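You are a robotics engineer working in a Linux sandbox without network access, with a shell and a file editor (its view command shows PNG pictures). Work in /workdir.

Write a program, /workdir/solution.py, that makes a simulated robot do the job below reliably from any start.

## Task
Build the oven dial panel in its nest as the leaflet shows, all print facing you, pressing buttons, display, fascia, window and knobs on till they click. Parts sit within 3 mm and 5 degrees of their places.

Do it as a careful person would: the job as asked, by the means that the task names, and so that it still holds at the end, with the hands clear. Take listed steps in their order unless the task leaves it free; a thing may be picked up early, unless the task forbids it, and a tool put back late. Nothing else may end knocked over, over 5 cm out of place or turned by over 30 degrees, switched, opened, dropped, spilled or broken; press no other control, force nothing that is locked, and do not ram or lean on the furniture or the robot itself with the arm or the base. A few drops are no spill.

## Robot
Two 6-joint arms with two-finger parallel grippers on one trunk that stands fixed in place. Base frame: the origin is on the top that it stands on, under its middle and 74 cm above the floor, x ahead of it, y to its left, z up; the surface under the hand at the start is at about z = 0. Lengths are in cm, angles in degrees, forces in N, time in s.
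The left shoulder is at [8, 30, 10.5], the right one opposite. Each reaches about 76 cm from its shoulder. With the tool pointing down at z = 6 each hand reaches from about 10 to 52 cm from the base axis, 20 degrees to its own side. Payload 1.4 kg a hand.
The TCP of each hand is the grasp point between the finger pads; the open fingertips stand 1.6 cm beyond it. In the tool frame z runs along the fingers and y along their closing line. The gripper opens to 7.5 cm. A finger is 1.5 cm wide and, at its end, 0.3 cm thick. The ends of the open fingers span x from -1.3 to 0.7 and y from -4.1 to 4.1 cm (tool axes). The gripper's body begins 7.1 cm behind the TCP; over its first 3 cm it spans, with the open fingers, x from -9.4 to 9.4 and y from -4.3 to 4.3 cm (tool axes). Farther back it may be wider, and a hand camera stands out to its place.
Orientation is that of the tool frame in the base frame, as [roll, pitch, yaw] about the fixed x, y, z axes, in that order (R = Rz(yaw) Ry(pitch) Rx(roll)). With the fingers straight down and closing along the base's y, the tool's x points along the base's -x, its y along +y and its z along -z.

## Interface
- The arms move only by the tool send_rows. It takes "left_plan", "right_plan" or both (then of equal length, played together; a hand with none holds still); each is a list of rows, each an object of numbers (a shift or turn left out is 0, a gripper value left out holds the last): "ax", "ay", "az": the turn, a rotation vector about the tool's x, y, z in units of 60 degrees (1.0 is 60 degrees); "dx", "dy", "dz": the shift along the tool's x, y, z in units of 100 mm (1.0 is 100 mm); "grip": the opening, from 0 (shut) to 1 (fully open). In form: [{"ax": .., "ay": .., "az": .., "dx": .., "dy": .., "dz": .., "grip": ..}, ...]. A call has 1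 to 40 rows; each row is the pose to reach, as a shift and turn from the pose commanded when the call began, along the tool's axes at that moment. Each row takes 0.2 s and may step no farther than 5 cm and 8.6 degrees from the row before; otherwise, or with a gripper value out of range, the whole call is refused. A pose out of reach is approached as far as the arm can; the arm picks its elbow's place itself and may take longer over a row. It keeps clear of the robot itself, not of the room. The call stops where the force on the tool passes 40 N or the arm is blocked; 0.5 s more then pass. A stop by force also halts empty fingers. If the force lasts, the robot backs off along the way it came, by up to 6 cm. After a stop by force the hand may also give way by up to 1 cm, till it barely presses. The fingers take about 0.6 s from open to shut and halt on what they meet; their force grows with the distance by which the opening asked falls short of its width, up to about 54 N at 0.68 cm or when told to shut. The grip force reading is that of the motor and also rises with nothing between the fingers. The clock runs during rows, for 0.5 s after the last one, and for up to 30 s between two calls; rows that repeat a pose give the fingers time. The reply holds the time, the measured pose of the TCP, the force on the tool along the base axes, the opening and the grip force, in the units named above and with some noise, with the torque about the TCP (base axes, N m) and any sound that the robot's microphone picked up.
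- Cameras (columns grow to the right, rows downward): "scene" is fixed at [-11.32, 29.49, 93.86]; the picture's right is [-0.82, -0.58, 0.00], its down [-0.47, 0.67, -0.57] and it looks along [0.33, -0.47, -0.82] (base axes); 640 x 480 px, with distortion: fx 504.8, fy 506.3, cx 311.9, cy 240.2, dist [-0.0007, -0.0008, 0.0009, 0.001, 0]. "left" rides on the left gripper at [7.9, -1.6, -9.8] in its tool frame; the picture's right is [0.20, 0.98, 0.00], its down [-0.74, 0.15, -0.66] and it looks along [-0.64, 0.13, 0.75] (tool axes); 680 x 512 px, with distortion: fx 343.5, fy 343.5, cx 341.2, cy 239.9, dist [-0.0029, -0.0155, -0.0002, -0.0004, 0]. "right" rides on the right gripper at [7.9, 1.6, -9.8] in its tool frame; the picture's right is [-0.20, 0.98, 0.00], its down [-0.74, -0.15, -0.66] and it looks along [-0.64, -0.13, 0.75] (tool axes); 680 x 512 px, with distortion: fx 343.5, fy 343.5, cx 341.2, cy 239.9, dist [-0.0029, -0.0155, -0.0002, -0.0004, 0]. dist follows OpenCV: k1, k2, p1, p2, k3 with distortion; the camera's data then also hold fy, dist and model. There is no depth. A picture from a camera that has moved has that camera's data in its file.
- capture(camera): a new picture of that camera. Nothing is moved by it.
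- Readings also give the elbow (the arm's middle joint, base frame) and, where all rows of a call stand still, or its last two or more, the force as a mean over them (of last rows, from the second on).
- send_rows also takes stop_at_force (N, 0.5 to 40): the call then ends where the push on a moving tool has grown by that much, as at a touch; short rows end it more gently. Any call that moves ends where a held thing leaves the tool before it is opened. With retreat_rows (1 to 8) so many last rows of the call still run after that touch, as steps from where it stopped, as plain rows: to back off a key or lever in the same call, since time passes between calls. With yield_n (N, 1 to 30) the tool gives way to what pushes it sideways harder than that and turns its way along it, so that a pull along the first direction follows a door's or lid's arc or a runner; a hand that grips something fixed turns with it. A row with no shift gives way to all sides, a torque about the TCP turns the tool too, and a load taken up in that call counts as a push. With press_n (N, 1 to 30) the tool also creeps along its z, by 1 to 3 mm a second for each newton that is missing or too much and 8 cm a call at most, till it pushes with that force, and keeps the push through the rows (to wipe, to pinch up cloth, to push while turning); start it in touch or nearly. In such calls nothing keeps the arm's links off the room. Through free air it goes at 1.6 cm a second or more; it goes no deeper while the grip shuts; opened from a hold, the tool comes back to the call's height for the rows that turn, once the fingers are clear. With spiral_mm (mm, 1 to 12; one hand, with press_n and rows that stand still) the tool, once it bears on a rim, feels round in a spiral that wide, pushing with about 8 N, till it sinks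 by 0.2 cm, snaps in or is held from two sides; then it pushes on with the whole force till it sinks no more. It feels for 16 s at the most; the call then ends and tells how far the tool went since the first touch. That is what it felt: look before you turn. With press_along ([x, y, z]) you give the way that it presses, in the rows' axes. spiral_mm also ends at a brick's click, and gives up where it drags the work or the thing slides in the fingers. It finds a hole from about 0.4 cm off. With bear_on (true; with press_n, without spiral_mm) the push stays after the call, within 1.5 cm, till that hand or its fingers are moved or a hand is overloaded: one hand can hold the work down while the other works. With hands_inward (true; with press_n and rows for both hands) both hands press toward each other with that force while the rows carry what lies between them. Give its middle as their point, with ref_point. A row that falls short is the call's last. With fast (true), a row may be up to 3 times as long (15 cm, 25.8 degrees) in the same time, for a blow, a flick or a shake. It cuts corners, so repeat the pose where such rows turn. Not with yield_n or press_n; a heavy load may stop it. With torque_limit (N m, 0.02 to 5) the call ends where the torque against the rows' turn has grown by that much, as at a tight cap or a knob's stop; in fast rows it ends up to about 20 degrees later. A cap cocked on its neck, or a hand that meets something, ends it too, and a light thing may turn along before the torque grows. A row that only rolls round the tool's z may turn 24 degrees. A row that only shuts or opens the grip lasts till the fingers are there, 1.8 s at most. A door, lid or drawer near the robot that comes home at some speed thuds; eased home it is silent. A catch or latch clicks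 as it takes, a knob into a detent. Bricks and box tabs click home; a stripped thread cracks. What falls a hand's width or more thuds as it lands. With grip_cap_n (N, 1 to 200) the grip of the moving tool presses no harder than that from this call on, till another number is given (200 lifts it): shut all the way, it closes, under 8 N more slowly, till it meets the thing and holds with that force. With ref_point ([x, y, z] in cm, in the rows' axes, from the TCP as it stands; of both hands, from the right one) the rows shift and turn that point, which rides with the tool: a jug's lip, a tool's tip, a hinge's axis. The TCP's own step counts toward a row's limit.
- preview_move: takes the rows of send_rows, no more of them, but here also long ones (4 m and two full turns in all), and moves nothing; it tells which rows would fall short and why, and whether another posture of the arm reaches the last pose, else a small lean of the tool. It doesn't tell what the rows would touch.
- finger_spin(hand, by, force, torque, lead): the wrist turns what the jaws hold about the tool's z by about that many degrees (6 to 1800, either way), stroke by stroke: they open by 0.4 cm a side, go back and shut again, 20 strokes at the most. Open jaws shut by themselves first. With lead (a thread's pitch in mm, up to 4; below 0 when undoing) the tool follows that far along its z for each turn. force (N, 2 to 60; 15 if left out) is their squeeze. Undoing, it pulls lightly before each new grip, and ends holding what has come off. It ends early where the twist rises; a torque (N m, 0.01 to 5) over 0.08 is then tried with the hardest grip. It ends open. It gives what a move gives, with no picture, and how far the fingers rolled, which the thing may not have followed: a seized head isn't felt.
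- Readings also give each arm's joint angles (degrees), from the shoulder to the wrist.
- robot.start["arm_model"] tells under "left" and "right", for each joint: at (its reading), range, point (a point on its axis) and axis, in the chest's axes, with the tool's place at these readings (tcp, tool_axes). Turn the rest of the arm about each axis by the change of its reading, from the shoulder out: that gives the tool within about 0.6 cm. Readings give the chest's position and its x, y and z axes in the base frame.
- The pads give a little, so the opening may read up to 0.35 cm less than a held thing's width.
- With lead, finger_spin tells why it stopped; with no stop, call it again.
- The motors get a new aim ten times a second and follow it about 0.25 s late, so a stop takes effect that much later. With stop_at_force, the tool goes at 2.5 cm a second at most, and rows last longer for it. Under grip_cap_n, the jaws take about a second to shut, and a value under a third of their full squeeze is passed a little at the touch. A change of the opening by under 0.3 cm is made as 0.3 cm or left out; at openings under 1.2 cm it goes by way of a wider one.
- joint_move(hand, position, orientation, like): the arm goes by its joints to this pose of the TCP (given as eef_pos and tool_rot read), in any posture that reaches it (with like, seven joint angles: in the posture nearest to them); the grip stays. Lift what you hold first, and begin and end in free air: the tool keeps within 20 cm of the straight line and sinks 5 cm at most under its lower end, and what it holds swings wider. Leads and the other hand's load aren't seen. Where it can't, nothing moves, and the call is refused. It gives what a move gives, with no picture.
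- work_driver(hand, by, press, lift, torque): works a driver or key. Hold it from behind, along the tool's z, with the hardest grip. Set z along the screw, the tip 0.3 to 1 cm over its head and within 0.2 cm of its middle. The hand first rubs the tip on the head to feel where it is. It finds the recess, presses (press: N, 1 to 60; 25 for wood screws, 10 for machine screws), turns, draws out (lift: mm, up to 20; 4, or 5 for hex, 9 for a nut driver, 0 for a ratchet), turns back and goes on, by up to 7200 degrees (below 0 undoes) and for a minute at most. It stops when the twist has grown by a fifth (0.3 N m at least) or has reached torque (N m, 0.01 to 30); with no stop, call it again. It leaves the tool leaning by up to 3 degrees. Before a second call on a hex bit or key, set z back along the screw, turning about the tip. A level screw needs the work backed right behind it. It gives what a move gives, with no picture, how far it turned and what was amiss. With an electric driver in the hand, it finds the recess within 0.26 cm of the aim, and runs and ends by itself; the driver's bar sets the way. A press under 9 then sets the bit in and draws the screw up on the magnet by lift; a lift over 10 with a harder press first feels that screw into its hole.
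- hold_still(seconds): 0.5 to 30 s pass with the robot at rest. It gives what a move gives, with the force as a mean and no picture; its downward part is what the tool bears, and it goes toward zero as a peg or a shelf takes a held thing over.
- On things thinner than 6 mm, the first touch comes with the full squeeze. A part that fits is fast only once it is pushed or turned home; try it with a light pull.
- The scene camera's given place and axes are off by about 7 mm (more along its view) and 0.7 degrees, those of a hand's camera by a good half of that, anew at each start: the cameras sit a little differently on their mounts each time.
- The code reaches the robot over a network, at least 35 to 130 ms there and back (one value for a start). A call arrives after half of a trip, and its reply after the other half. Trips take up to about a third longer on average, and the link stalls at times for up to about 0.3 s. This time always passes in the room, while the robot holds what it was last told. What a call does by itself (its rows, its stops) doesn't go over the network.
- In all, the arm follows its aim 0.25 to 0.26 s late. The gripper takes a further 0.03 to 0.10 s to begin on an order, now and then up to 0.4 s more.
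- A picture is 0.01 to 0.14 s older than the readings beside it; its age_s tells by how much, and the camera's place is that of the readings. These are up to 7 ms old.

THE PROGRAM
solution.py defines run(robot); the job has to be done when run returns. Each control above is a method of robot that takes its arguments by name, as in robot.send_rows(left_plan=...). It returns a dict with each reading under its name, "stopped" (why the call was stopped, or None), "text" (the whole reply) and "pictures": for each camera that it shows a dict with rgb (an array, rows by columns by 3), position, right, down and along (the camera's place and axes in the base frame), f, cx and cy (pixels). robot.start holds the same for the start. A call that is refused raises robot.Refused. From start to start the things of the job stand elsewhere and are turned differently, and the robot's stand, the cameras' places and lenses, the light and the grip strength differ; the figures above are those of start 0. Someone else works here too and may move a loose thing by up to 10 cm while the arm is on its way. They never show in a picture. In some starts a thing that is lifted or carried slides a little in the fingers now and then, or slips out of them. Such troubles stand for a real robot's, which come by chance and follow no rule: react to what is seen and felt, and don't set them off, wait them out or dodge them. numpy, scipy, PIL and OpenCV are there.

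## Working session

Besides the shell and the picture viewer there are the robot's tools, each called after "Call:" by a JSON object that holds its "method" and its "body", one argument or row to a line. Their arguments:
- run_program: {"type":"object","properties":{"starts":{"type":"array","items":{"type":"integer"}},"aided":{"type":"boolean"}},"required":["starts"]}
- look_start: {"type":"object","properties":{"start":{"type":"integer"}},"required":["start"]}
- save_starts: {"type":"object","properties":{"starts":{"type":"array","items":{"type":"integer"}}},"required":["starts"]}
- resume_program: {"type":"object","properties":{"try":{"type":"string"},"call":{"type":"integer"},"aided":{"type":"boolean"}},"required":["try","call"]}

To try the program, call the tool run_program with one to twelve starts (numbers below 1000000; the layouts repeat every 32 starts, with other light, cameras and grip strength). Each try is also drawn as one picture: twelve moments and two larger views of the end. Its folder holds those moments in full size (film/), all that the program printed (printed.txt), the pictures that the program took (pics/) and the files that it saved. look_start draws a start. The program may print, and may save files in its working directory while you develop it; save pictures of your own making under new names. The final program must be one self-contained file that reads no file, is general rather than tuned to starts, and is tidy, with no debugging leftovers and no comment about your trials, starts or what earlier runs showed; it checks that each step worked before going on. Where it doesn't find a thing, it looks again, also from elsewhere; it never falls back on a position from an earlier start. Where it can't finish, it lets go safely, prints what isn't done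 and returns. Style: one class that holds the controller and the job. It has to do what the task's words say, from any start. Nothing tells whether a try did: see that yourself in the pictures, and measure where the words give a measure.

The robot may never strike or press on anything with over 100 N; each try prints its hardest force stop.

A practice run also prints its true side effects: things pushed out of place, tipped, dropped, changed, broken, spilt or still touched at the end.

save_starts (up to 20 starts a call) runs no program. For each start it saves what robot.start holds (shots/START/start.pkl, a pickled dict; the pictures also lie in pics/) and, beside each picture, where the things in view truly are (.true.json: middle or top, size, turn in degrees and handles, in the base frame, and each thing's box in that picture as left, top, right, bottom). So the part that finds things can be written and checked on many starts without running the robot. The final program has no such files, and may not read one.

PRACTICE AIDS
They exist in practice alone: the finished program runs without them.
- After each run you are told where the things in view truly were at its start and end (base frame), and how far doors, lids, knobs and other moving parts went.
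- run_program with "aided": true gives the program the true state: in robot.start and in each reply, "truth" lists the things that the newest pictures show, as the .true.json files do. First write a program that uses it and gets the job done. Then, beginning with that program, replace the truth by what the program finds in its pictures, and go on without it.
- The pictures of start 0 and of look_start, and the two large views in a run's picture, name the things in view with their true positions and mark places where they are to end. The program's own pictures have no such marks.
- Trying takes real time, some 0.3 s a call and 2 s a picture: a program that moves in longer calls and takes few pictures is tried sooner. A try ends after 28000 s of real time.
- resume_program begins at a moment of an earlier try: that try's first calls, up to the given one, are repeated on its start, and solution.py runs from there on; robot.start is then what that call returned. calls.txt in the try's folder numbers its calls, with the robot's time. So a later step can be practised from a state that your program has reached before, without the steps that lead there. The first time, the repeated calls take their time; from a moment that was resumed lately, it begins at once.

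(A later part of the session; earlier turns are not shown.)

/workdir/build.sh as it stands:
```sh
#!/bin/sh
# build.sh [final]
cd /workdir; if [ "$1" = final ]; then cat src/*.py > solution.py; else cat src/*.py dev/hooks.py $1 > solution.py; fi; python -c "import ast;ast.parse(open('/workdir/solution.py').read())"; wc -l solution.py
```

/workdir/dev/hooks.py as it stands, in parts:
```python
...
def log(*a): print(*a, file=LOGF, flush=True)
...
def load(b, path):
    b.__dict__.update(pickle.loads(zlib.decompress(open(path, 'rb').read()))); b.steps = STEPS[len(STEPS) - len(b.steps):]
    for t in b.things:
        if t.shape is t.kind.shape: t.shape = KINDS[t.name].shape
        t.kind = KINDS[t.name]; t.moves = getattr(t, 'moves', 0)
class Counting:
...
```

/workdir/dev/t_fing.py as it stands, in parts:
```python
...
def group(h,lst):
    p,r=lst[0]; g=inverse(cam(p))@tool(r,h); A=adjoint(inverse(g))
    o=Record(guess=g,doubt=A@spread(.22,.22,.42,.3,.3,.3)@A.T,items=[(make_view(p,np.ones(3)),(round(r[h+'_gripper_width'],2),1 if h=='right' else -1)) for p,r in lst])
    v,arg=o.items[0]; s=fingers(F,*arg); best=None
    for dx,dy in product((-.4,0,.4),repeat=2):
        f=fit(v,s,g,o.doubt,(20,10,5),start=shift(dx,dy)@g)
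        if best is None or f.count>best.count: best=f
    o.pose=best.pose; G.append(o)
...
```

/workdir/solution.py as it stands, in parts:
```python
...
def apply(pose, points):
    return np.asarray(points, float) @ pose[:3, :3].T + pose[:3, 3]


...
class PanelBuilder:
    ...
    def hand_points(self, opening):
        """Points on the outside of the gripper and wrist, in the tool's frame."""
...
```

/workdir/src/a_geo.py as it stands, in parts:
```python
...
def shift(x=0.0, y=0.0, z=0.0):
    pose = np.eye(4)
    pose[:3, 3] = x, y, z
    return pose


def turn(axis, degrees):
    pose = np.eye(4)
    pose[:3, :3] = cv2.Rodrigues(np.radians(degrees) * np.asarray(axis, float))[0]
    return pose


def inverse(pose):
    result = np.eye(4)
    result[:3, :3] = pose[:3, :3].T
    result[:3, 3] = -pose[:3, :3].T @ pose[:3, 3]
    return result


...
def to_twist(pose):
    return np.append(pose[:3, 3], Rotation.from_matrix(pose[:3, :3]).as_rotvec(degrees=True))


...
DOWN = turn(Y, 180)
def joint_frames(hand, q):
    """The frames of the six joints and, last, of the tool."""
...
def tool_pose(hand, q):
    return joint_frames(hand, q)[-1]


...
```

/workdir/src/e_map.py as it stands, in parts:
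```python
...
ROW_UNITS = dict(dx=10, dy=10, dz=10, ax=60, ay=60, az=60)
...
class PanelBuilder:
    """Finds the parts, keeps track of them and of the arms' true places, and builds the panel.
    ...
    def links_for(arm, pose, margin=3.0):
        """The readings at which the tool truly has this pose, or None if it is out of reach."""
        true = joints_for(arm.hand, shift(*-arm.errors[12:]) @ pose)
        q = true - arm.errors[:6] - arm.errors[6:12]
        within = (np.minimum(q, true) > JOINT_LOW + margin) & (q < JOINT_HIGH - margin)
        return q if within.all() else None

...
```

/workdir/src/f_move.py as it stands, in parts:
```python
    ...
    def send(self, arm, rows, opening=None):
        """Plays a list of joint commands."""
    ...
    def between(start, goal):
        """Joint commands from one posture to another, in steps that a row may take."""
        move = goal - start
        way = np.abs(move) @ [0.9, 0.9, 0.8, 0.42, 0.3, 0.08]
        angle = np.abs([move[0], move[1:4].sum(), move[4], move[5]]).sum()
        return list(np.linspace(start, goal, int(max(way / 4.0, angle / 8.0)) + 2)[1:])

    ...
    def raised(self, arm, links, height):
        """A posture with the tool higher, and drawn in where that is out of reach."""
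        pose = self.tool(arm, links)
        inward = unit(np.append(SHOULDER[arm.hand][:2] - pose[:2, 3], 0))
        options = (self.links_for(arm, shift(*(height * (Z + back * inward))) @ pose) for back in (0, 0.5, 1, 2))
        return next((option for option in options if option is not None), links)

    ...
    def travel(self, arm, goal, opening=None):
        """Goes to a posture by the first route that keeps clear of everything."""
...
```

```bash
cd /workdir; sed -n 1,62p runs/014_start24/log.txt | cut -c1-170
```

```text
SURVEY call 0 shot 0
  leaflet 48.9,-4.0,-93 c149 s0; tray 23.9,-40.6,99 c70 s90; rest 34.9,30.4,-86 c53 s65; plate 14.4,3.0,-93 c60 s84; fascia 50.3,-44.8,13 c73 s79; board 30.2,30.4,-77 c53
STEP plate [0. 0. 0.] call 51 clock 133.3 real 233 cpu 56
  take plate [14.43  2.95 -0.02] left tilt 0 w 5.8 cost 0.0 q [-77.  15. 111.  51.   1. -16.] call 51
      #23 nest s0.84 n172 True moved [-0.07 -0.37  0.05 -0.97 -0.02 -0.09]
      #23 accept plate s0.53 n125 [14.63  1.21 -0.06] yaw -93.5 lean 0.0
    REPLAN
STEP plate [0. 0. 0.] call 54 clock 148.1 real 244 cpu 57
  take plate [14.63  1.21 -0.06] left tilt 0 w 5.8 cost 0.0 q [-77.  19. 107.  52.   1. -16.] call 54
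      #24 nest s0.78 n147 True moved [-0.07 -0.05  0.17 -0.65 -0.    0.07]
      #24 accept plate s0.53 n118 [14.52  1.28 -0.04] yaw -93.4 lean 0.0
      #25 nest s0.77 n134 True moved [ 0.13 -0.    0.04 -0.52 -0.22 -0.02]
      #25 plate s0.53 n118 True moved [-0.03  0.01 -0.13  0.07 -0.03  0.05]
    settle 0 calls [-0.08  0.1   0.17] [0.27 0.34 0.08]
    settle 8 calls [-0.07 -0.07  0.56] [-0.1   0.48 -0.47]
    taken: w 5.74 off [-0.05  0.   -0.51  0.    0.33  0.  ]
  seat plate q [-62.  44.  66.  68.   1. -28.] call 69
      #26 held plate s0.36 n72 | s0.50 n110 SLID [ 0.17  0.16 -0.72  0.12 -1.54  0.06] w 5.74
      #26 nest s0.82 n131 True moved [-0.04 -0.09  0.42  0.06 -0.1  -0.08]
      #27 held plate s0.49 n106 | s0.52 n116 vs taken [-0.07 -0.    0.01 -0.44  0.04  0.  ] w 5.74
      #27 nest s0.73 n136 True moved [ 0.02 -0.06  0.09 -0.01 -0.04  0.01]
    settle 8 calls [ 0.03 -0.09 -0.01] [-0.47  0.67 -0.05]
      #28 held plate s0.49 n107 | s0.53 n118 vs taken [-0.06  0.    0.01 -0.34  0.02  0.  ] w 5.74
      #28 nest s0.73 n132 True moved [-0.02 -0.03 -0.06 -0.06  0.12 -0.02]
    settle 1 calls [-0.   -0.03  0.03] [-0.31  0.65 -0.06]
      #29 held plate s0.48 n104 | s0.52 n116 vs taken [-0.07 -0.    0.   -0.46  0.09 -0.01] w 5.74
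      #29 nest s0.72 n130 True moved [-0.02 -0.02 -0.   -0.02  0.11 -0.02]
    settle 0 calls [ 0.01 -0.02  0.02] [-0.27  0.75 -0.06]
    lower: left -0.68 [-0.14  0.13 -0.68] [0.44 0.61 0.1 ] F [0.5, -1.5, 2.2]
    push 6 [ 0.04 -0.07 -0.84 -0.41 -0.03  0.19] F [2.4, -6.6, 12.1]
    eased [-0.01 -0.1  -0.68] F [0.6, 0.9, 1.3]
      #30 nest s0.67 n243 True moved [-0.05  0.09  0.08 -0.34  0.06  0.17]
      #30 at seat plate s0.62 n135
    height seen 0.0
    SEATED plate [-0.03 -0.12  0.    0.45 -0.01 -0.09]
STEP spacer [-10.    1.4   2.1] call 93 clock 196.1 real 312 cpu 58
  take spacer [ 26.15 -38.     2.2 ] right tilt 0 w 1.2 cost 0.0 q [-20.   3. 125.  53.  -0.   3.] call 93
      #31 accept spacer s0.64 n42 [ 26.2  -37.96   2.2 ] yaw -0.0 lean 0.0
      #32 spacer s0.57 n37 True moved [ 0.01  0.   -0.02 -0.02 -0.08 -0.01]
    settle 0 calls [-0.05  0.04  0.17] [ 0.02 -0.1   0.41]
    settle 1 calls [-0.04  0.02 -0.09] [0.11 0.14 0.56]
    taken: w 1.01 off [ 0.02  0.   -0.01  0.    0.13  0.  ]
  seat spacer q [ 50.  42.  67.  72.  -1. -52.] call 103
      #33 held spacer s0.65 n13 | s0.67 n13 vs taken [ 0.02 -0.01  0.03  0.03 -1.13  0.  ] w 1.01
      #33 nest s0.57 n261 True moved [-0.07 -0.35  0.26 -0.54  0.64 -0.07]
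      #34 held spacer s0.62 n12 | s0.64 n13 vs taken [ 0.02 -0.01  0.03  0.07 -0.94  0.  ] w 1.01
      #34 nest s0.57 n240 True moved [-0.06  0.    0.06 -0.07  0.36 -0.  ]
    settle 1 calls [0.03 0.   0.02] [-0.34  0.37 -0.76]
      #35 held spacer s0.62 n13 | s0.64 n13 vs taken [ 0.02 -0.01  0.03  0.08 -1.18  0.  ] w 1.01
      #35 nest s0.57 n245 True moved [ 0.01 -0.04 -0.02 -0.15  0.08  0.02]
    settle 7 calls [-0.    0.01  0.08] [-0.45  0.38 -0.39]
      #36 held spacer s0.62 n13 | s0.64 n13 vs taken [ 0.02 -0.01  0.03  0.06 -1.11  0.  ] w 1.01
      #36 nest s0.57 n246 True moved [ 0.02 -0.04  0.01 -0.04  0.1   0.04]
    settle 8 calls [0.17 0.21 0.23] [ 0.43 -0.16  0.46]
    lower: left 0.64 [0.04 0.02 0.64] [ 0.37 -0.3  -0.06] F [5.1, 4.6, 9.1]
    push 6 [ 0.08  0.09  0.55  0.77 -0.31 89.91] F [1.3, 0.3, 10.3]
    push 12 [ 0.1   0.1   0.46  0.68 -0.39 89.96] F [1.5, 1.5, 17.3]
    eased [0.02 0.01 0.73] F [0.1, 0.5, 1.2]
      #37 held spacer s0.74 n15 | s0.74 n15 vs taken [ 0.02 -0.01  0.02  0.07 -0.95  0.  ] w 1.01
      #37 nest s0.56 n207 True moved [-0.05 -0.03  0.02 -0.2   0.25  0.03]
      #38 held spacer s0.62 n12 | s0.60 n13 vs taken [ 0.02 -0.01  0.03  0.06 -1.08  0.  ] w 1.01
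      #38 nest s0.56 n234 True moved [ 0.01 -0.12  0.07 -0.26  0.11  0.02]
```

```bash
cd /workdir && grep -n "STEP red" runs/014_start7/log.txt | head -1; sed -n '/STEP red/,$p' runs/014_start7/log.txt | cut -c1-260 | head -30
```

```text
184:STEP red [-7.7   0.    4.48] call 253 clock 464.2 real 713 cpu 75
STEP red [-7.7   0.    4.48] call 253 clock 464.2 real 713 cpu 75
  take red [ 19.63 -22.48   2.2 ] left tilt 15 w 1.4 cost 1.8 q [ -85.   59.   42.   73.   15. -110.] call 253
      #57 accept red s0.78 n34 [ 19.64 -22.26   2.25] yaw 0.1 lean 0.0
      #58 red s0.61 n26 True moved [ 0.    0.01 -0.02 -0.01  0.02 -0.01]
    settle 8 calls [-0.12  2.57  3.32] [-0.58  0.72  2.79]
HITCH the fingers met something over the red call 267 shot 59 in build>advance>take
SURVEY call 270 shot 59
  leaflet 58.0,11.0,-84 c186 s0; tray 22.7,-20.3,90 c63 s84; rest MISSING; fascia 47.9,-26.1,-69 c54 s79; window 43.8,41.7,89 c59 s83; display 40.5,30.2,-1 c79 s56; red 19.7,-22.4,0 c80 s92; orange 19.8,-10.4,-0 c80 s87; yellow 19.6,-30.4,-0 c75 s83; white 19.
STEP red [-7.7   0.    4.48] call 362 clock 650.1 real 907 cpu 98
  take red [ 19.69 -22.42   2.2 ] left tilt 15 w 1.4 cost 1.8 q [ -85.   59.   42.   73.   15. -111.] call 362
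HITCH the red isn't where it was call 365 shot 102 in build>advance>take>examine
7, in g
    r = f(*a, **k) if static else f(self, *a, **k)
                                  ~^^^^^^^^^^^^^^^
  File "solution.py", line 1378, in take
    self.examine(arm, thing)
    ~~~~~~~~~~~~^^^^^^^^^^^^
  File "solution.py", line 1367, in examine
    raise Hitch("the %s isn't where it was" % thing.name)
<run_path>.Hitch: the red isn't where it was

During handling of the above exception, another exception occurred:

Traceback (most recent call last):
  File "solution.py", line 1697, in run
    try: b.build()
         ~~~~~~~^^
  File "solution.py", line 1580, in build
    self.hitched(hitch)  # DEV
    ~~~~~~~~~~~~^^^^^^^
```

```bash
cd /workdir && sed -n 63,135p runs/014_start24/log.txt | cut -c1-150 | grep -v "held spacer"; cd dev; python rv.py 014_start24 "23:plate;26:plate*;30:plate;37:raw;38:raw" 1.0
```

```text
    settle 3 calls [-0.01 -0.01 -0.08] [-0.31  0.35 -0.18]
      #39 nest s0.56 n240 True moved [-0.11  0.07 -0.01  0.09  0.28  0.  ]
    settle 8 calls [-0.08 -0.07 -0.04] [-0.85  0.86  0.32]
      #40 nest s0.56 n240 True moved [ 0.06 -0.08  0.06 -0.13 -0.06 -0.  ]
    settle 8 calls [ 0.01  0.01 -0.05] [-0.85  0.75 -0.15]
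    lower: left 0.60 [-0.04 -0.05  0.6 ] [ 0.04  0.03 -0.11] F [0.5, 0.1, 7.8]
    push 6 [ 0.09  0.    0.52  0.16 -0.12 89.96] F [-0.5, -1.0, 10.6]
    push 12 [ 0.12  0.02  0.46  0.16 -0.28 89.93] F [1.9, 2.6, 17.7]
    eased [ 0.04 -0.04  0.7 ] F [-0.6, -1.7, 0.7]
      #41 nest s0.56 n210 True moved [-0.05 -0.04  0.06 -0.19  0.17  0.01]
      #42 nest s0.57 n245 True moved [ 0.03 -0.07  0.03 -0.19  0.08 -0.05]
    settle 3 calls [ 0.01  0.01 -0.01] [-0.56 -0.19 -0.34]
      #43 nest s0.57 n245 True moved [ 0.01 -0.01  0.01 -0.07  0.07  0.01]
    settle 0 calls [ 0.    0.02 -0.01] [-0.59 -0.17 -0.35]
    lower: left 0.63 [0.01 0.1  0.63] [ 0.24 -0.1  -0.11] F [4.3, 4.3, 8.4]
    push 6 [-0.06 -0.15  0.55  0.42  0.09 89.95] F [0.7, 0.9, 11.4]
    push 12 [-0.05 -0.12  0.46  0.49  0.   89.99] F [1.6, 2.2, 17.5]
    eased [-0.11 -0.2   0.7 ] F [0.3, 0.4, 0.7]
      #44 nest s0.53 n196 True moved [-0.08 -0.14  0.04 -0.13  0.1   0.23]
      #45 nest s0.57 n241 True moved [-0.   -0.01  0.03 -0.07  0.13 -0.11]
    settle 4 calls [-0.   -0.    0.02] [-0.53  0.04 -1.55]
      #46 nest s0.57 n242 True moved [-0.02 -0.04  0.04 -0.07  0.13 -0.02]
    settle 0 calls [ 0.01 -0.01 -0.01] [-0.64 -0.02 -1.53]
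    lower: left 1.29 [0.03 0.11 1.29] [ 0.35 -0.27  0.06] F [2.3, 1.7, 6.8]
    push 6 [-0.03  0.26  1.16  0.72 -0.33 90.04] F [1.7, 1.0, 11.2]
    push 12 [ 0.13  0.2   0.42  0.08 -0.63 90.02] F [1.8, 2.4, 16.0]
    eased [0.08 0.12 0.65] F [-0.9, 0.5, 0.1]
      #47 nest s0.47 n170 True moved [ 0.02 -0.07  0.05 -0.08 -0.09  0.  ]
      #48 nest s0.51 n218 True moved [ 0.01 -0.03  0.05  0.05 -0.16 -0.1 ]
    settle 4 calls [-0.01 -0.03 -0.04] [-0.48 -0.15 -0.08]
      #49 nest s0.52 n217 True moved [-0.03 -0.    0.04  0.06  0.01 -0.06]
    settle 2 calls [-0.02 -0.02  0.05] [-0.49 -0.27 -0.52]
      #50 nest s0.52 n223 True moved [ 0.05 -0.04 -0.02 -0.1  -0.12  0.01]
    settle 6 calls [0.01 0.02 0.03] [-0.07 -0.39  1.47]
    lower: left 0.61 [-0.37 -0.23  0.61] [-0.32  0.66  0.08] F [2.1, 1.3, 6.9]
    push 6 [ 0.19 -0.31  0.51 -0.6  -0.05 90.06] F [1.2, 0.6, 9.9]
    push 12 [ 0.19 -0.28  0.42 -0.52 -0.13 90.05] F [0.7, 2.2, 18.9]
    eased [ 0.15 -0.4   0.7 ] F [-0.2, 0.3, -0.3]
      #51 nest s0.47 n184 True moved [-0.03 -0.07  0.04 -0.09 -0.02  0.04]
      #52 nest s0.49 n218 True moved [-0.05 -0.03  0.04 -0.05  0.02 -0.06]
    settle 6 calls [0.01 0.01 0.08] [-0.46  0.19 -0.4 ]
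      #53 nest s0.47 n203 True moved [ 0.02 -0.04  0.04 -0.11 -0.06  0.02]
    settle 6 calls [-0.01 -0.02 -0.  ] [-0.66  0.51  0.72]
      #54 nest s0.48 n205 True moved [ 0.03 -0.02  0.03 -0.05 -0.04  0.03]
    settle 0 calls [-0.    0.01 -0.01] [-0.62  0.44  0.69]
    lower: left 0.57 [-0.01 -0.05  0.57] [ 0.18 -0.25 -0.05] F [0.3, 0.1, 6.4]
    push 6 [ 0.21  0.04  0.49  0.42 -0.32 89.9 ] F [0.1, 0.1, 10.3]
    push 12 [ 0.24  0.04  0.41  0.33 -0.4  89.93] F [1.1, 1.0, 16.8]
    eased [ 0.18 -0.04  0.69] F [-0.9, -0.6, 0.4]
      #55 nest s0.46 n170 True moved [ 0.04 -0.1   0.08 -0.13 -0.09 -0.1 ]
      #56 nest s0.49 n214 True moved [-0.03 -0.07  0.01 -0.14  0.02 -0.08]
    settle 2 calls [-0.02 -0.02 -0.01] [0.23 0.07 0.81]
      #57 nest s0.48 n207 True moved [-0.03  0.03  0.03  0.08  0.05  0.04]
    settle 1 calls [-0.01 -0.   -0.07] [ 0.02 -0.2  -0.52]
```

View /workdir/view/a.png

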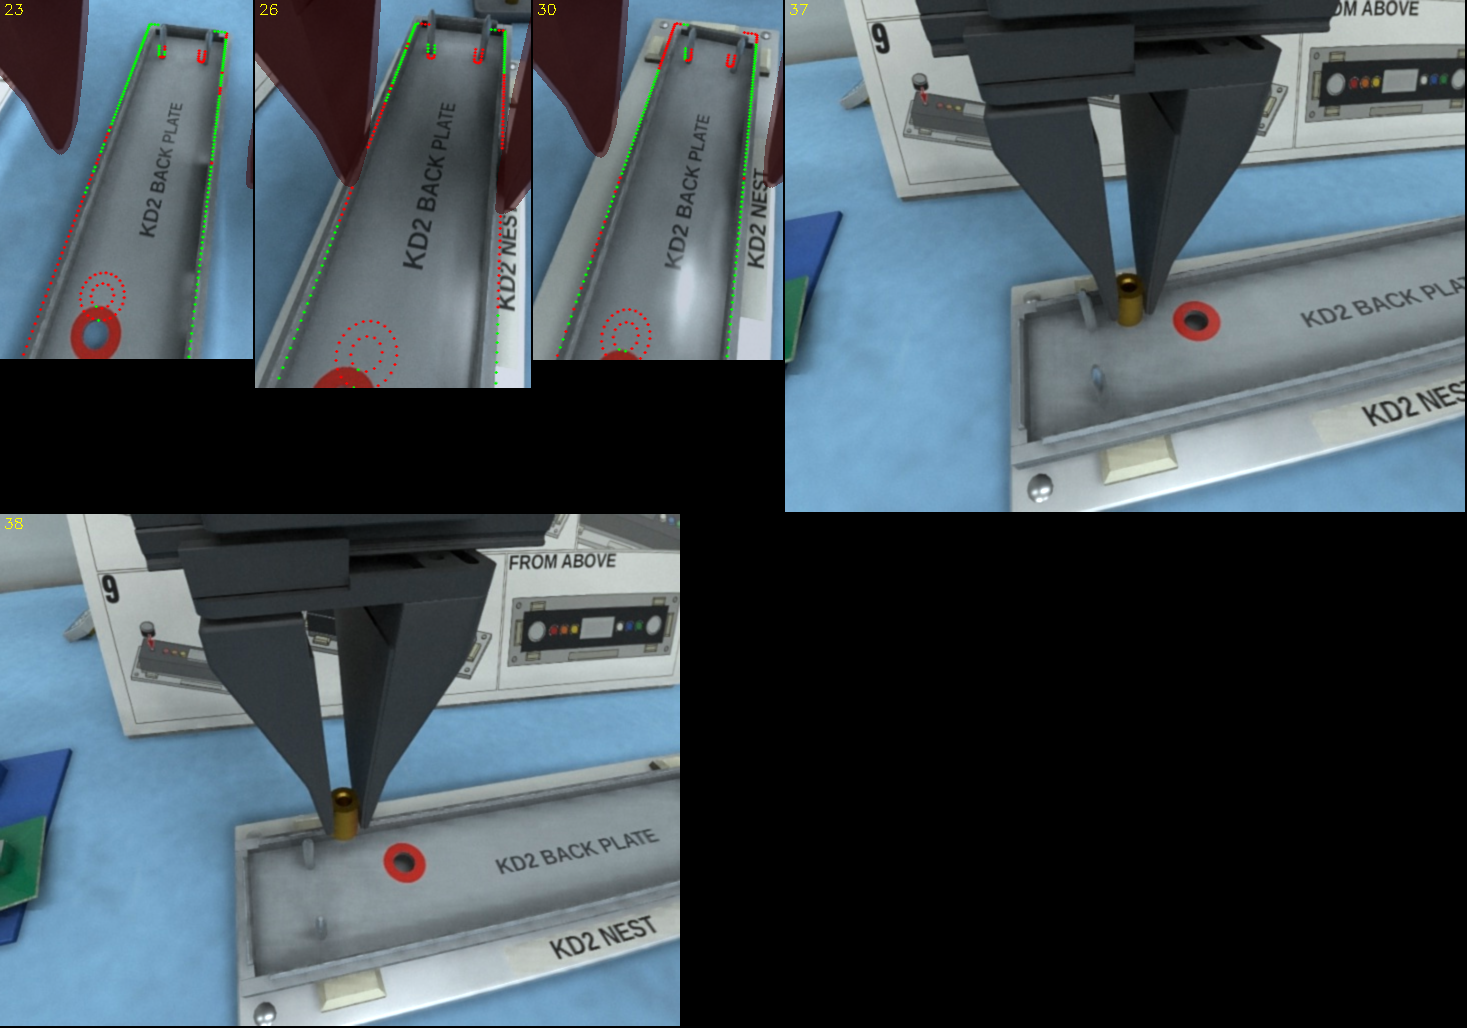

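```bash
cd /workdir && python - <<'EOF'
import pickle,numpy as np
np.set_printoptions(precision=1,suppress=True,linewidth=200)
C=pickle.load(open('runs/014_start7/ctl.pkl','rb'))
idx=[i for i,c in enumerate(C) if c[0]=='left' and c[4][0]<-80]
for i in idx[:14]: c=C[i]; print(i,c[1],'cmd',c[4],'got-cmd',c[5]-c[4],c[6])
EOF
sed -n '253,258p' runs/014_start7/calls.txt | cut -c1-300; cd dev;  python rv.py 014_start7 "57:raw;58:raw;101:raw" 0.85
```

```text
190 travel cmd [ -85.1   61.    31.5   81.6   14.9 -110.3] got-cmd [ 0.9 -8.3  7.4  0.9 -0.7  3.3] 51
191 glide cmd [ -85.6   59.2   37.4   75.7   15.3 -110.7] got-cmd [ 1.1 -8.5  3.4  5.2 -0.8  4.5] 13
192 settle cmd [ -84.4   57.9   40.8   74.3   12.8 -111.5] got-cmd [ 0.5 -7.5  5.3  3.7 -0.1  3.9] 3
193 settle cmd [ -85.6   58.6   39.8   73.9   15.2 -110.9] got-cmd [ 1.1 -8.1  4.5  4.2 -0.9  3.7] 2
194 settle cmd [ -84.5   56.6   44.3   70.8   13.2 -113.4] got-cmd [ 0.6 -7.4  4.7  4.  -0.1  3.9] 4
195 settle cmd [ -85.9   59.2   39.7   74.9   15.5 -111.3] got-cmd [ 1.5 -9.7  6.8  2.6 -1.4  3. ] 4
196 settle cmd [ -84.4   58.4   40.4   72.8   13.1 -112.8] got-cmd [ 0.8 -8.6  5.4  3.8 -0.3  3.9] 3
197 settle cmd [ -86.2   60.3   36.9   76.5   15.8 -110.7] got-cmd [ 2.  -9.3  5.8  2.6 -2.   2.7] 4
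198 settle cmd [ -84.2   57.6   42.7   71.9   12.7 -113.6] got-cmd [ 1.4 -8.   6.2  2.3 -1.   3.2] 5
199 settle cmd [ -86.4   58.7   39.9   74.3   16.  -110.4] got-cmd [ 1.8 -8.9  6.7  2.2 -1.9  2.8] 3
200 glide cmd [ -86.3   59.6   41.7   70.4   16.  -111.5] got-cmd [  1.7 -10.9   6.6   3.1  -1.9   3.6] 13
201 glide cmd [ -86.5   42.4   48.3   79.2   14.2 -107.2] got-cmd [ 2.1 -4.7 -1.8  7.1 -1.2  2.8] 13
253 travel cmd [ -84.8   60.9   31.7   81.1   15.  -110.5] got-cmd [ 85.1 -45.9  98.9 -91.1   3.8  -6.9] 52
253 464.3 s capture
254 473.6 s send_rows
255 475.3 s send_rows
256 475.4 s capture
257 478.1 s send_rows
258 478.2 s capture
```

View /workdir/view/a.png

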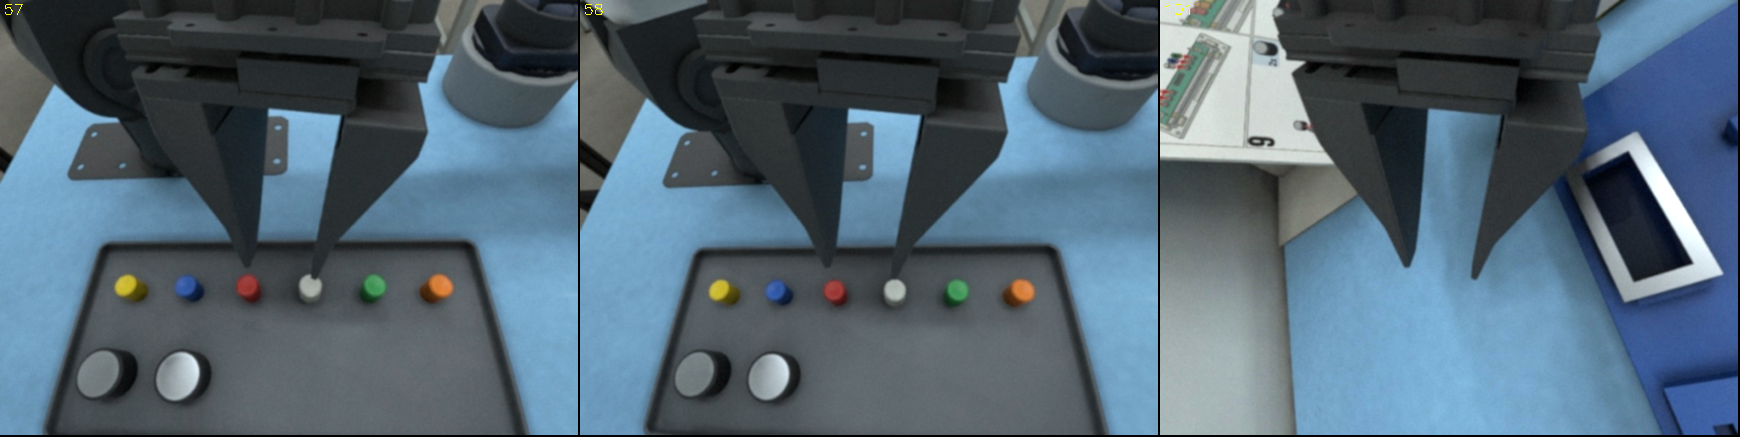

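```bash
cd /workdir && ls runs/014_start7/state*; cat > dev/x1.py <<'EOF'
def run(robot):
    global LOGF,T0
    LOGF=open('log.txt','w'); c=Counting(robot); b=c.b=PanelBuilder.__new__(PanelBuilder); b.robot=c; load(b,'/workdir/runs/014_start7/state253.pkl')
    arm=b.arms[0]; goal=np.array([-85.1,61.,31.5,81.6,14.9,-110.3])
    def rows(qs): return [{k: float(v/s) for (k,s),v in zip(ROW_UNITS.items(),to_twist(inverse(arm.aim)@tool_pose('left',q)))} for q in qs]
    up=b.raised(arm,arm.links,5)
    r=robot.preview_move(left_plan=rows([up,*np.linspace(up,goal,12)[1:]])); log({k:v for k,v in r.items() if k not in('pictures',)})
    f=robot.send_rows
    def g(**k):
        r=f(**k); log(r['text']); log([k for k in r]); return r
    c.send_rows=g
    b.travel(arm,goal,2.9); log(arm.joints-goal)
    r=robot.preview_move(left_plan=[dict(dz=0.0)]); log(r['text'])
    b.send(arm,[arm.command]*3); log(arm.joints-goal)
EOF
./build.sh dev/x1.py
```

```text
runs/014_start7/state105.pkl
runs/014_start7/state136.pkl
runs/014_start7/state164.pkl
runs/014_start7/state191.pkl
runs/014_start7/state22.pkl
runs/014_start7/state222.pkl
runs/014_start7/state253.pkl
runs/014_start7/state362.pkl
runs/014_start7/state40.pkl
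runs/014_start7/state58.pkl
1715 solution.py
```

Call:
{"method": "resume_program", "body": {
  "try": "014_start7",
  "call": 253
}}

```text
start 7: the program ran to its end; ended at 476 s after 5 calls; force stops 0; side effects: none; picture: runs/015_start7/film.png
truly, at the start (base frame, cm): grey back plate middle [18.2, 45.6, 1.4], turned -77.0 degrees; dial board middle [21.8, 15.7, 2.3], turned 133.0 degrees; brass spacer middle [25.0, -10.4, 1.3], turned -90.0 degrees; brass spacer middle [25.0, -14.2, 1.3], turned -90.0 degrees; brass spacer middle [24.9, -18.0, 1.3], turned -90.0 degrees; brass spacer middle [24.9, -21.8, 1.3], turned -90.0 degrees; red button middle [19.7, -22.4, 1.3], turned -90.0 degrees; orange button middle [19.8, -10.4, 1.3], turned -90.0 degrees; yellow button middle [19.7, -30.4, 1.3], turned -90.0 degrees; white button middle [19.7, -18.4, 1.3], turned -90.0 degrees; blue button middle [19.7, -26.4, 1.3], turned -90.0 degrees; green button middle [19.8, -14.4, 1.3], turned -90.0 degrees; silver-topped knob middle [24.9, -25.9, 1.3], turned -90.0 degrees; silver-topped knob middle [24.9, -30.6, 1.3], turned -90.0 degrees; digit display middle [30.9, 31.6, 0.8], turned 85.0 degrees; black fascia middle [47.7, -26.0, 1.7], turned -69.0 degrees
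truly, at the end (base frame, cm): grey back plate middle [28.5, 14.5, 2.2], turned -90.0 degrees; dial board middle [28.5, 14.4, 4.6], turned -90.0 degrees; brass spacer middle [27.1, 24.5, 2.0], turned -117.0 degrees; brass spacer middle [29.9, 4.4, 2.0], turned -113.0 degrees; brass spacer middle [27.0, 4.4, 2.0], turned -117.0 degrees; red button middle [19.7, -22.4, 1.3], turned -90.0 degrees; orange button middle [19.8, -10.4, 1.3], turned -90.0 degrees; yellow button middle [19.7, -30.4, 1.3], turned -90.0 degrees; white button middle [19.7, -18.4, 1.3], turned -90.0 degrees; blue button middle [19.7, -26.4, 1.3], turned -90.0 degrees; green button middle [19.8, -14.4, 1.3], turned -90.0 degrees; silver-topped knob middle [24.9, -25.9, 1.3], turned -90.0 degrees; silver-topped knob middle [24.9, -30.6, 1.3], turned -90.0 degrees; digit display middle [40.3, 30.0, 0.6], turned 0.0 degrees; black fascia middle [47.7, -26.0, 1.7], turned -69.0 degrees; display window middle [43.5, 40.8, 1.4], turned -91.0 degrees
```

```bash
cd /workdir && cut -c1-600 runs/015_start7/log.txt
```

```text
{'stopped': None, 'text': 'left hand would fall short: row 12 (row 12: joint 4 at its end (1 is at the shoulder); short by 5.4 cm and 333.0 degrees; no clear posture reaches the last pose from here; it does with the tool turned by [-13.0, -8.0, -3.0] degrees about the base axes)', 'left hand would fall short': 'row 12 (row 12: joint 4 at its end (1 is at the shoulder); short by 5.4 cm and 333.0 degrees; no clear posture reaches the last pose from here; it does with the tool turned by [-13.0, -8.0, -3.0] degrees about the base axes)'}
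clock: 473.3
left_eef_pos: [23.68, -16.58, 10.33]
left_tool_rot: [174.6, -13.0, 10.2]
left_wrist_force: [0.9, -5.5, 1.8]
left_moment: [0.06, 0.1, 0.08]
left_gripper_width: 2.89
left_grip_force: 0.1
left_joint angles: [78.5, 49.1, 0.0, 43.2, 81.8, 102.9, -92.6]
left_elbow: [10.4, 8.49, 27.79]
right_eef_pos: [23.77, -44.95, 23.17]
right_tool_rot: [-179.8, 17.1, 140.0]
right_wrist_force: [1.5, -0.6, 0.3]
right_moment: [-0.03, -0.02, -0.04]
right_gripper_width: 1.82
right_grip_force: 0.1
right_joint angles: [-40.0, -9.6, 0.0, 87.7, 84.7, 90.2, 0.0]
right_elbow: [4.19, -28.51, 36.48]
left joints allow a turn about the tool's z of: [20.0, -10.0]
chest position: [-0.0, 0.0, 10.5]
chest axes: [[1.0, 0.0, 0.0], [0.0, 1.0, 0.0], [0.0, 0.0, 1.0]]
['stopped', 'text', 'clock', 'left_eef_pos', 'left_tool_rot', 'left_wrist_force', 'left_moment', 'left_gripper_width', 'left_grip_force', 'left_joint angles', 'left_elbow', 'right_eef_pos', 'right_tool_rot', 'right_wrist_force', 'right_moment', 'right_gripper_width', 'right_grip_force', 'right_joint angles', 'right_elbow', "left joints allow a turn about the tool's z of", 'chest position', 'chest axes', 'pictures']
clock: 474.9
left_eef_pos: [19.39, -20.29, 9.7]
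left_tool_rot: [178.3, -15.4, -10.2]
left_wrist_force: [-0.5, 4.5, -0.7]
left_moment: [0.02, 0.09, 0.02]
left_gripper_width: 2.89
left_grip_force: 0.1
left_joint angles: [84.2, 53.2, 0.0, 37.7, 83.0, 104.3, -107.0]
left_elbow: [8.41, 7.01, 26.29]
left hand out of reach, approached as far as the arm can: row 5 (row 5: the arm would meet the other arm; short by 1.1 cm and 4.0 degrees)
right_eef_pos: [23.75, -44.91, 23.21]
right_tool_rot: [-179.8, 17.2, 140.1]
right_wrist_force: [1.6, -1.7, 2.0]
right_moment: [-0.02, -0.04, -0.01]
right_gripper_width: 1.82
right_grip_force: 0.0
right_joint angles: [-39.9, -9.7, 0.0, 87.8, 84.7, 90.3, 0.0]
right_elbow: [4.11, -28.41, 36.5]
left joints allow a turn about the tool's z of: [10.0, 0.0]
chest position: [-0.0, 0.0, 10.5]
chest axes: [[1.0, 0.0, 0.0], [0.0, 1.0, 0.0], [0.0, 0.0, 1.0]]
['stopped', 'text', 'clock', 'left_eef_pos', 'left_tool_rot', 'left_wrist_force', 'left_moment', 'left_gripper_width', 'left_grip_force', 'left_joint angles', 'left_elbow', 'left hand out of reach, approached as far as the arm can', 'right_eef_pos', 'right_tool_rot', 'right_wrist_force', 'right_moment', 'right_gripper_width', 'right_grip_force', 'right_joint angles', 'right_elbow', "left joints allow a turn about the tool's z of", 'chest position', 'chest axes', 'pictures']
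[ 0.96 -7.73  6.1   1.49 -0.61  3.25]
every row is in reach
clock: 476.2
left_eef_pos: [19.38, -20.29, 9.69]
left_tool_rot: [178.3, -15.4, -10.2]
left_wrist_force: [0.3, 5.7, -1.3]
left_mean force: [0.12, 5.77, -0.97]
left_moment: [-0.01, 0.02, 0.02]
left_gripper_width: 2.89
left_grip_force: 0.2
left_joint angles: [84.2, 53.2, 0.0, 37.7, 83.0, 104.3, -107.0]
left_elbow: [8.41, 7.01, 26.29]
right_eef_pos: [23.74, -44.91, 23.21]
right_tool_rot: [-179.8, 17.2, 140.1]
right_wrist_force: [1.7, -0.7, 2.3]
right_mean force: [1.54, -1.16, 2.02]
right_moment: [-0.01, -0.02, -0.02]
right_gripper_width: 1.82
right_grip_force: 0.1
right_joint angles: [-39.9, -9.7, 0.0, 87.8, 84.7, 90.3, 0.0]
right_elbow: [4.11, -28.41, 36.5]
left joints allow a turn about the tool's z of: [10.0, 0.0]
chest position: [-0.0, 0.0, 10.5]
chest axes: [[1.0, 0.0, 0.0], [0.0, 1.0, 0.0], [0.0, 0.0, 1.0]]
['stopped', 'text', 'clock', 'left_eef_pos', 'left_tool_rot', 'left_wrist_force', 'left_mean force', 'left_moment', 'left_gripper_width', 'left_grip_force', 'left_joint angles', 'left_elbow', 'right_eef_pos', 'right_tool_rot', 'right_wrist_force', 'right_mean force', 'right_moment', 'right_gripper_width', 'right_grip_force', 'right_joint angles', 'right_elbow', "left joints allow a turn about the tool's z of", 'chest position', 'chest axes', 'pictures']
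[ 0.95 -7.74  6.15  1.46 -0.61  3.26]
```

```bash
cd /workdir; cat > dev/x1.py <<'EOF'
def run(robot):
    global LOGF,T0
    LOGF=open('log.txt','w'); c=Counting(robot); b=c.b=PanelBuilder(c); b.calls=0; b.surveying=True
    for arm in b.arms:
        side=np.array([1,1,1,1,1,1] if arm.hand=='right' else [-1,1,1,1,-1,-1]); g=side*[-40,-10,88,85,0,0]
        b.send(arm,b.between(arm.command,g)+[g]*2,3.0)
    rng=np.random.default_rng(1); out=[]
    for arm in b.arms[:1]:
        while len(out)<700:
            x,y,z=rng.uniform(6,32),rng.uniform(-38,45),rng.uniform(1,9); az=np.degrees(np.arctan2(y-30,x-6))
            T=shift(x,y,z)@turn(Z,az)@turn(Y,-rng.choice([0,0,15,30,-15]))@turn(X,rng.choice([0,0,15,-15]))@turn(Z,rng.uniform(-180,180))@DOWN
            q=b.links_for(arm,T)
            if q is None: continue
            mid=np.array([q[0]*.7,10,90,80,0,q[5]*.7]); qs=[*np.linspace(arm.command,mid,9)[1:],*np.linspace(mid,q,9)[1:]]
            rows=[{k: float(v/s) for (k,s),v in zip(ROW_UNITS.items(),to_twist(inverse(arm.aim)@tool_pose('left',p)))} for p in qs]
            try: t=robot.preview_move(left_plan=rows)['text']
            except robot.Refused as e: t='REFUSED '+str(e)
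            out.append((q,np.array(qs),t))
    pickle.dump(out,open('prev.pkl','wb'))
EOF
./build.sh dev/x1.py
```

```text
1720 solution.py
```

Call:
{"method": "run_program", "body": {
  "starts": [6]
}}

```text
start 6: the program ran to its end; ended at 46 s after 702 calls; force stops 0; side effects: none; picture: runs/016_start6/film.png
truly, at the start (base frame, cm): grey back plate middle [21.8, 10.4, 1.4], turned -70.0 degrees; dial board middle [23.9, -19.1, 2.7], turned -155.0 degrees; brass spacer middle [20.3, -47.3, 1.3], turned -93.0 degrees; brass spacer middle [20.1, -51.1, 1.3], turned -93.0 degrees; brass spacer middle [19.9, -54.9, 1.3], turned -93.0 degrees; brass spacer middle [19.7, -58.6, 1.3], turned -93.0 degrees; red button middle [14.5, -59.0, 1.3], turned -93.0 degrees; orange button middle [15.1, -47.0, 1.3], turned -93.0 degrees; yellow button middle [14.1, -67.0, 1.3], turned -93.0 degrees; white button middle [14.7, -55.0, 1.3], turned -93.0 degrees; blue button middle [14.3, -63.0, 1.3], turned -93.0 degrees; green button middle [14.9, -51.0, 1.3], turned -93.0 degrees; silver-topped knob middle [19.5, -62.7, 1.3], turned -93.0 degrees; silver-topped knob middle [19.3, -67.4, 1.3], turned -93.0 degrees; digit display middle [62.8, 7.7, 0.6], turned 121.0 degrees; black fascia middle [46.3, -66.1, 1.7], turned -140.0 degrees
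truly, at the end (base frame, cm): grey back plate middle [21.8, 10.4, 1.4], turned -70.0 degrees; dial board middle [23.9, -19.1, 2.7], turned -155.0 degrees; brass spacer middle [20.3, -47.3, 1.3], turned -93.0 degrees; brass spacer middle [20.1, -51.1, 1.3], turned -93.0 degrees; brass spacer middle [19.9, -54.9, 1.3], turned -93.0 degrees; brass spacer middle [19.7, -58.6, 1.3], turned -93.0 degrees; red button middle [14.5, -59.0, 1.3], turned -93.0 degrees; yellow button middle [14.1, -67.0, 1.3], turned -93.0 degrees; white button middle [14.7, -55.0, 1.3], turned -93.0 degrees; blue button middle [14.3, -63.0, 1.3], turned -93.0 degrees; green button middle [14.9, -51.0, 1.3], turned -93.0 degrees; silver-topped knob middle [19.5, -62.7, 1.3], turned -93.0 degrees; silver-topped knob middle [19.3, -67.4, 1.3], turned -93.0 degrees; digit display middle [62.8, 7.7, 0.6], turned 121.0 degrees; black fascia middle [46.3, -66.1, 1.7], turned -140.0 degrees; display window middle [43.3, 0.0, 1.4], turned -90.0 degrees
```

```bash
cd /workdir/dev && cat > t_prev.py <<'EOF'
from core import *
import re,collections
P=pickle.load(open('../runs/016_start6/prev.pkl','rb')); cnt=collections.Counter(); rows=[]
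for q,qs,t in P:
    m=re.search(r'\(row (\d+): ([^;(]*)',t); why=m.group(2).strip() if m else t[:30]; cnt[why]+=1
    rows.append((q,qs,why,int(m.group(1)) if m else 0,t))
print(cnt)
for why in cnt:
    if 'every' in why: continue
    L=[r for r in rows if r[2]==why]; print(why,L[0][4][:260])
    for q,qs,w,k,t in L[:9]:
        p=qs[k-1] if k else q; F=joint_frames('left',p); print('  row',k,p.round(),'tcp',F[-1][:3,3].round(),'wrist',F[4][:3,3].round(),re.findall(r'short by [^;)]*',t)[:1])
EOF
python t_prev.py
```

```text
Counter({'every row is in reach': 492, "the arm would meet the robot's body": 113, 'joint 6 at its end': 74, 'joint 4, 6 at its end': 10, 'the arm would meet the other arm': 6, 'joint 4 at its end': 5})
joint 6 at its end left hand would fall short: row 13, 14, 15, 16 (row 13: joint 6 at its end (1 is at the shoulder); short by 1.4 cm and 148.0 degrees; no clear posture reaches the last pose from here)
  row 13 [-83. -24. 136.  82.  17. -56.] tcp [15. 22. 10.] wrist [ 8. 16. 24.] ['short by 1.4 cm and 148.0 degrees']
  row 13 [-61. -15. 131.  45.  -9. -82.] tcp [21.  7.  7.] wrist [17. 11. 24.] ['short by 1.2 cm and 152.0 degrees']
  row 12 [-69.   7. 108.  50.   2. -79.] tcp [23. -1.  8.] wrist [18.  0. 24.] ['short by 1.2 cm and 155.0 degrees']
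  row 10 [-56.  20.  82.  78.  -0. -87.] tcp [30.  3. 12.] wrist [26.  0. 29.] ['short by 1.5 cm and 149.0 degrees']
  row 11 [-79.  23.  83.  80.   4. -61.] tcp [17. -1. 10.] wrist [13. -6. 26.] ['short by 1.3 cm and 172.0 degrees']
  row 11 [-51.  16.  90.  69.   1. -93.] tcp [33.  4. 11.] wrist [28.  3. 28.] ['short by 1.1 cm and 142.0 degrees']
  row 15 [-79.  -6. 120.  66.  -0. -65.] tcp [14.  9.  8.] wrist [11.  7. 25.] ['short by 0.9 cm and 168.0 degrees']
  row 9 [-63.  12.  92.  73.   3. -83.] tcp [26.  2. 12.] wrist [21.  0. 29.] ['short by 1.6 cm and 150.0 degrees']
  row 12 [-56.   2. 109.  55.  -8. -86.] tcp [27.  3. 10.] wrist [23.  5. 27.] ['short by 1.1 cm and 150.0 degrees']
the arm would meet the robot's body left hand would fall short: row 15, 16 (row 15: the arm would meet the robot's body; short by 2.0 cm and 2.0 degrees; no clear posture reaches the last pose from here)
  row 15 [ 68. -22. 135.  84.  -9. -25.] tcp [ 9. 36.  9.] wrist [11. 44. 24.] ['short by 2.0 cm and 2.0 degrees']
  row 13 [-28. -31. 132.  79.   0. -15.] tcp [15. 27. 10.] wrist [18. 24. 27.] ['short by 0.4 cm and 0.0 degrees']
  row 16 [  1. -32. 140.  57.   1. -13.] tcp [21. 32.  7.] wrist [21. 30. 24.] ['short by 1.7 cm and 2.0 degrees']
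  row 15 [ 99. -29. 138.  63. -17. -12.] tcp [ 8. 43.  7.] wrist [ 3. 45. 24.] ['short by 2.3 cm and 4.0 degrees']
  row 15 [ -7. -31. 156.  64.  28. -43.] tcp [13. 40.  4.] wrist [17. 29. 17.] ['short by 0.4 cm and 1.0 degrees']
  row 15 [ 73. -58. 155.  66. -20.  68.] tcp [18. 36.  7.] wrist [ 8. 36. 21.] ['short by 1.1 cm and 2.0 degrees']
  row 15 [-34. -54. 150.  80.  26. -35.] tcp [14. 36.  8.] wrist [11. 27. 22.] ['short by 3.1 cm and 4.0 degrees']
  row 15 [-45. -49. 145.  74.   9. -33.] tcp [15. 28.  7.] wrist [12. 24. 24.] ['short by 2.1 cm and 2.0 degrees']
  row 16 [ 64. -37. 152.  66. -15. -70.] tcp [10. 38.  2.] wrist [11. 40. 19.] ['short by 3.0 cm and 2.0 degrees']
joint 4 at its end left hand would fall short: row 14, 15, 16 (row 14: joint 4 at its end (1 is at the shoulder); short by 3.5 cm and 273.0 degrees; another posture of the arm reaches the last pose)
  row 14 [-70.  51.  42.  76.   1. -75.] tcp [ 27. -16.   8.] wrist [ 22. -16.  25.] ['short by 3.5 cm and 273.0 degrees']
  row 15 [-69.  25.  92.  37. -13. -74.] tcp [ 24. -14.   6.] wrist [21. -8. 22.] ['short by 1.9 cm and 183.0 degrees']
  row 12 [-75.  22.  80.  70.  -8. -67.] tcp [18. -7. 11.] wrist [16. -7. 28.] ['short by 1.9 cm and 174.0 degrees']
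  row 14 [-86.  41.  69.  50.  15. -61.] tcp [ 18. -19.   6.] wrist [  9. -17.  21.] ['short by 3.5 cm and 268.0 degrees']
  row 14 [-84.  30.  78.  52.  15. -64.] tcp [ 19. -15.  10.] wrist [ 11. -13.  24.] ['short by 2.7 cm and 251.0 degrees']
the arm would meet the other arm left hand would fall short: row 16 (row 16: the arm would meet the other arm; short by 0.6 cm and 1.0 degrees; no clear posture reaches the last pose from here; it does with the tool turned by [-15.0, -1.0, -1.0] degrees about the base axes)
  row 16 [-75.  56.  44.  51.  -2.  77.] tcp [ 17. -29.   6.] wrist [ 20. -21.  21.] ['short by 0.6 cm and 1.0 degrees']
  row 15 [-83.  59.  39.  57.  14.  46.] tcp [ 13. -27.   4.] wrist [ 12. -23.  20.] ['short by 2.9 cm and 3.0 degrees']
  row 15 [-80.  55.  42.  56.   1. -32.] tcp [ 19. -25.   5.] wrist [ 15. -21.  22.] ['short by 0.3 cm and 0.0 degrees']
  row 16 [-75.  59.  42.  52. -19.  70.] tcp [ 12. -29.   6.] wrist [ 19. -21.  19.] ['short by 1.5 cm and 2.0 degrees']
  row 15 [-89.  47.  57.  63.   1. -55.] tcp [ 11. -19.   4.] wrist [  7. -18.  21.] ['short by 3.9 cm and 314.0 degrees']
  row 16 [-91.  52.  50.  78.  15.  51.] tcp [  6. -15.   3.] wrist [  5. -18.  20.] ['short by 2.4 cm and 2.0 degrees']
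joint 4, 6 at its end left hand would fall short: row 8, 9, 10, 11, 12, 13, 14, 15, 16 (row 8: joint 4, 6 at its end (1 is at the shoulder); short by 3.6 cm and 154.0 degrees; another posture of the arm reaches the last pose)
  row 8 [-73.  10.  90.  80.   0. -75.] tcp [19.  2. 14.] wrist [16. -0. 31.] ['short by 3.6 cm and 154.0 degrees']
  row 9 [-63.  -0.  99.  77.  -2. -83.] tcp [22.  7. 15.] wrist [18.  6. 32.] ['short by 1.6 cm and 150.0 degrees']
  row 15 [-77.  48.  54.  79. -13. -63.] tcp [ 16. -13.   5.] wrist [ 17. -15.  22.] ['short by 2.1 cm and 178.0 degrees']
  row 8 [-63.  10.  90.  80.   0. -80.] tcp [24.  4. 14.] wrist [21.  2. 31.] ['short by 3.2 cm and 150.0 degrees']
  row 15 [-81.  17.  99.  38.   3. -64.] tcp [ 17. -12.   8.] wrist [12. -7. 24.] ['short by 1.6 cm and 173.0 degrees']
  row 8 [-70.  10.  90.  80.   0. -76.] tcp [20.  3. 14.] wrist [17.  0. 31.] ['short by 3.6 cm and 154.0 degrees']
  row 8 [-68.  10.  90.  80.   0. -76.] tcp [22.  3. 14.] wrist [18.  1. 31.] ['short by 3.5 cm and 154.0 degrees']
  row 8 [-74.  10.  90.  80.   0. -80.] tcp [19.  2. 14.] wrist [15. -0. 31.] ['short by 3.6 cm and 150.0 degrees']
  row 9 [-66.  15.  85.  80.  -0. -75.] tcp [23.  2. 14.] wrist [20. -1. 30.] ['short by 1.6 cm and 159.0 degrees']
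```

```bash
cd /workdir/dev && cat > t_prev.py <<'EOF'
import os; os.chdir('/tmp/mock')
exec(open('/workdir/solution.py').read().split('DEV HOOKS')[0]); import re,pickle
np.set_printoptions(precision=1,suppress=True,linewidth=200)
P=pickle.load(open('/workdir/runs/016_start6/prev.pkl','rb')); H=PanelBuilder.hand_points(None,3.0); D=[]
for q,qs,t in P:
    m=re.search(r'\(row (\d+): ([^;(]*)',t); why=m.group(2).strip() if m else 'ok'
    if 'joint' in why: continue
    p=qs[int(m.group(1))-1] if m else q; pts=apply(tool_pose('left',p),H); d=[]
    for c,top in (((6,30),16),((-2,0),90),((6,-30),45)):
        e=np.hypot(np.hypot(*(pts[:,:2]-c).T),np.maximum(pts[:,2]-top,0)); d.append(e.min())
    D.append((why,d,p,float(re.findall(r'short by ([\d.]*)',t)[0]) if m else 0))
ok=np.array([d for w,d,p,s in D if w=='ok']); 
for k,n in enumerate(('own','trunk','other')):
    bad=[(round(d[k],1),s) for w,d,p,s in D if w!='ok' and np.argmin(np.array(d)-[0,4,0])==k]
    print(n,'ok lowest',np.sort(ok[:,k])[:14],'pct5',np.percentile(ok[:,k],5).round(1)); print('   bad highest',sorted(bad)[::-1][:16],len(bad))
for w,d,p,s in D:
    if w!='ok' and min(np.array(d)-[0,4,0])>11.5: print(w[-9:],np.array(d),p.round(),s)
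EOF
python t_prev.py | sed 's/np.float64//g'
```

```text
own ok lowest [0.6 1.5 1.6 1.8 1.9 2.1 2.2 2.7 2.8 3.  3.  3.2 3.3 3.9] pct5 5.3
   bad highest [((9.5), 1.9), ((8.5), 0.3), ((7.8), 1.1), ((7.4), 2.6), ((6.6), 2.6), ((6.5), 1.2), ((6.3), 0.9), ((6.2), 0.6), ((5.7), 1.0), ((5.5), 0.9), ((5.4), 0.6), ((5.3), 0.5), ((4.9), 1.5), ((4.9), 1.4), ((4.9), 1.3), ((4.8), 1.3)] 98
trunk ok lowest [0.2 0.8 1.4 1.6 1.9 2.1 2.2 2.7 3.3 3.3 3.3 4.  4.2 4.3] pct5 5.3
   bad highest [((10.1), 1.1), ((7.8), 1.9), ((6.0), 0.7), ((5.6), 1.5), ((5.0), 2.4), ((4.3), 2.9), ((3.1), 0.6), ((2.9), 0.4), ((2.6), 1.5), ((2.2), 1.4), ((2.0), 1.5), ((1.8), 1.5), ((1.1), 1.7), ((0.9), 1.9), ((0.6), 0.7)] 15
other ok lowest [1.9 2.6 4.7 5.  5.3 6.6 8.  8.3 8.4 8.5 8.5 9.1 9.2 9.2] pct5 11.8
   bad highest [((4.6), 0.3), ((3.3), 1.5), ((3.2), 2.9), ((3.1), 3.9), ((3.1), 2.8), ((1.2), 0.6)] 6
```

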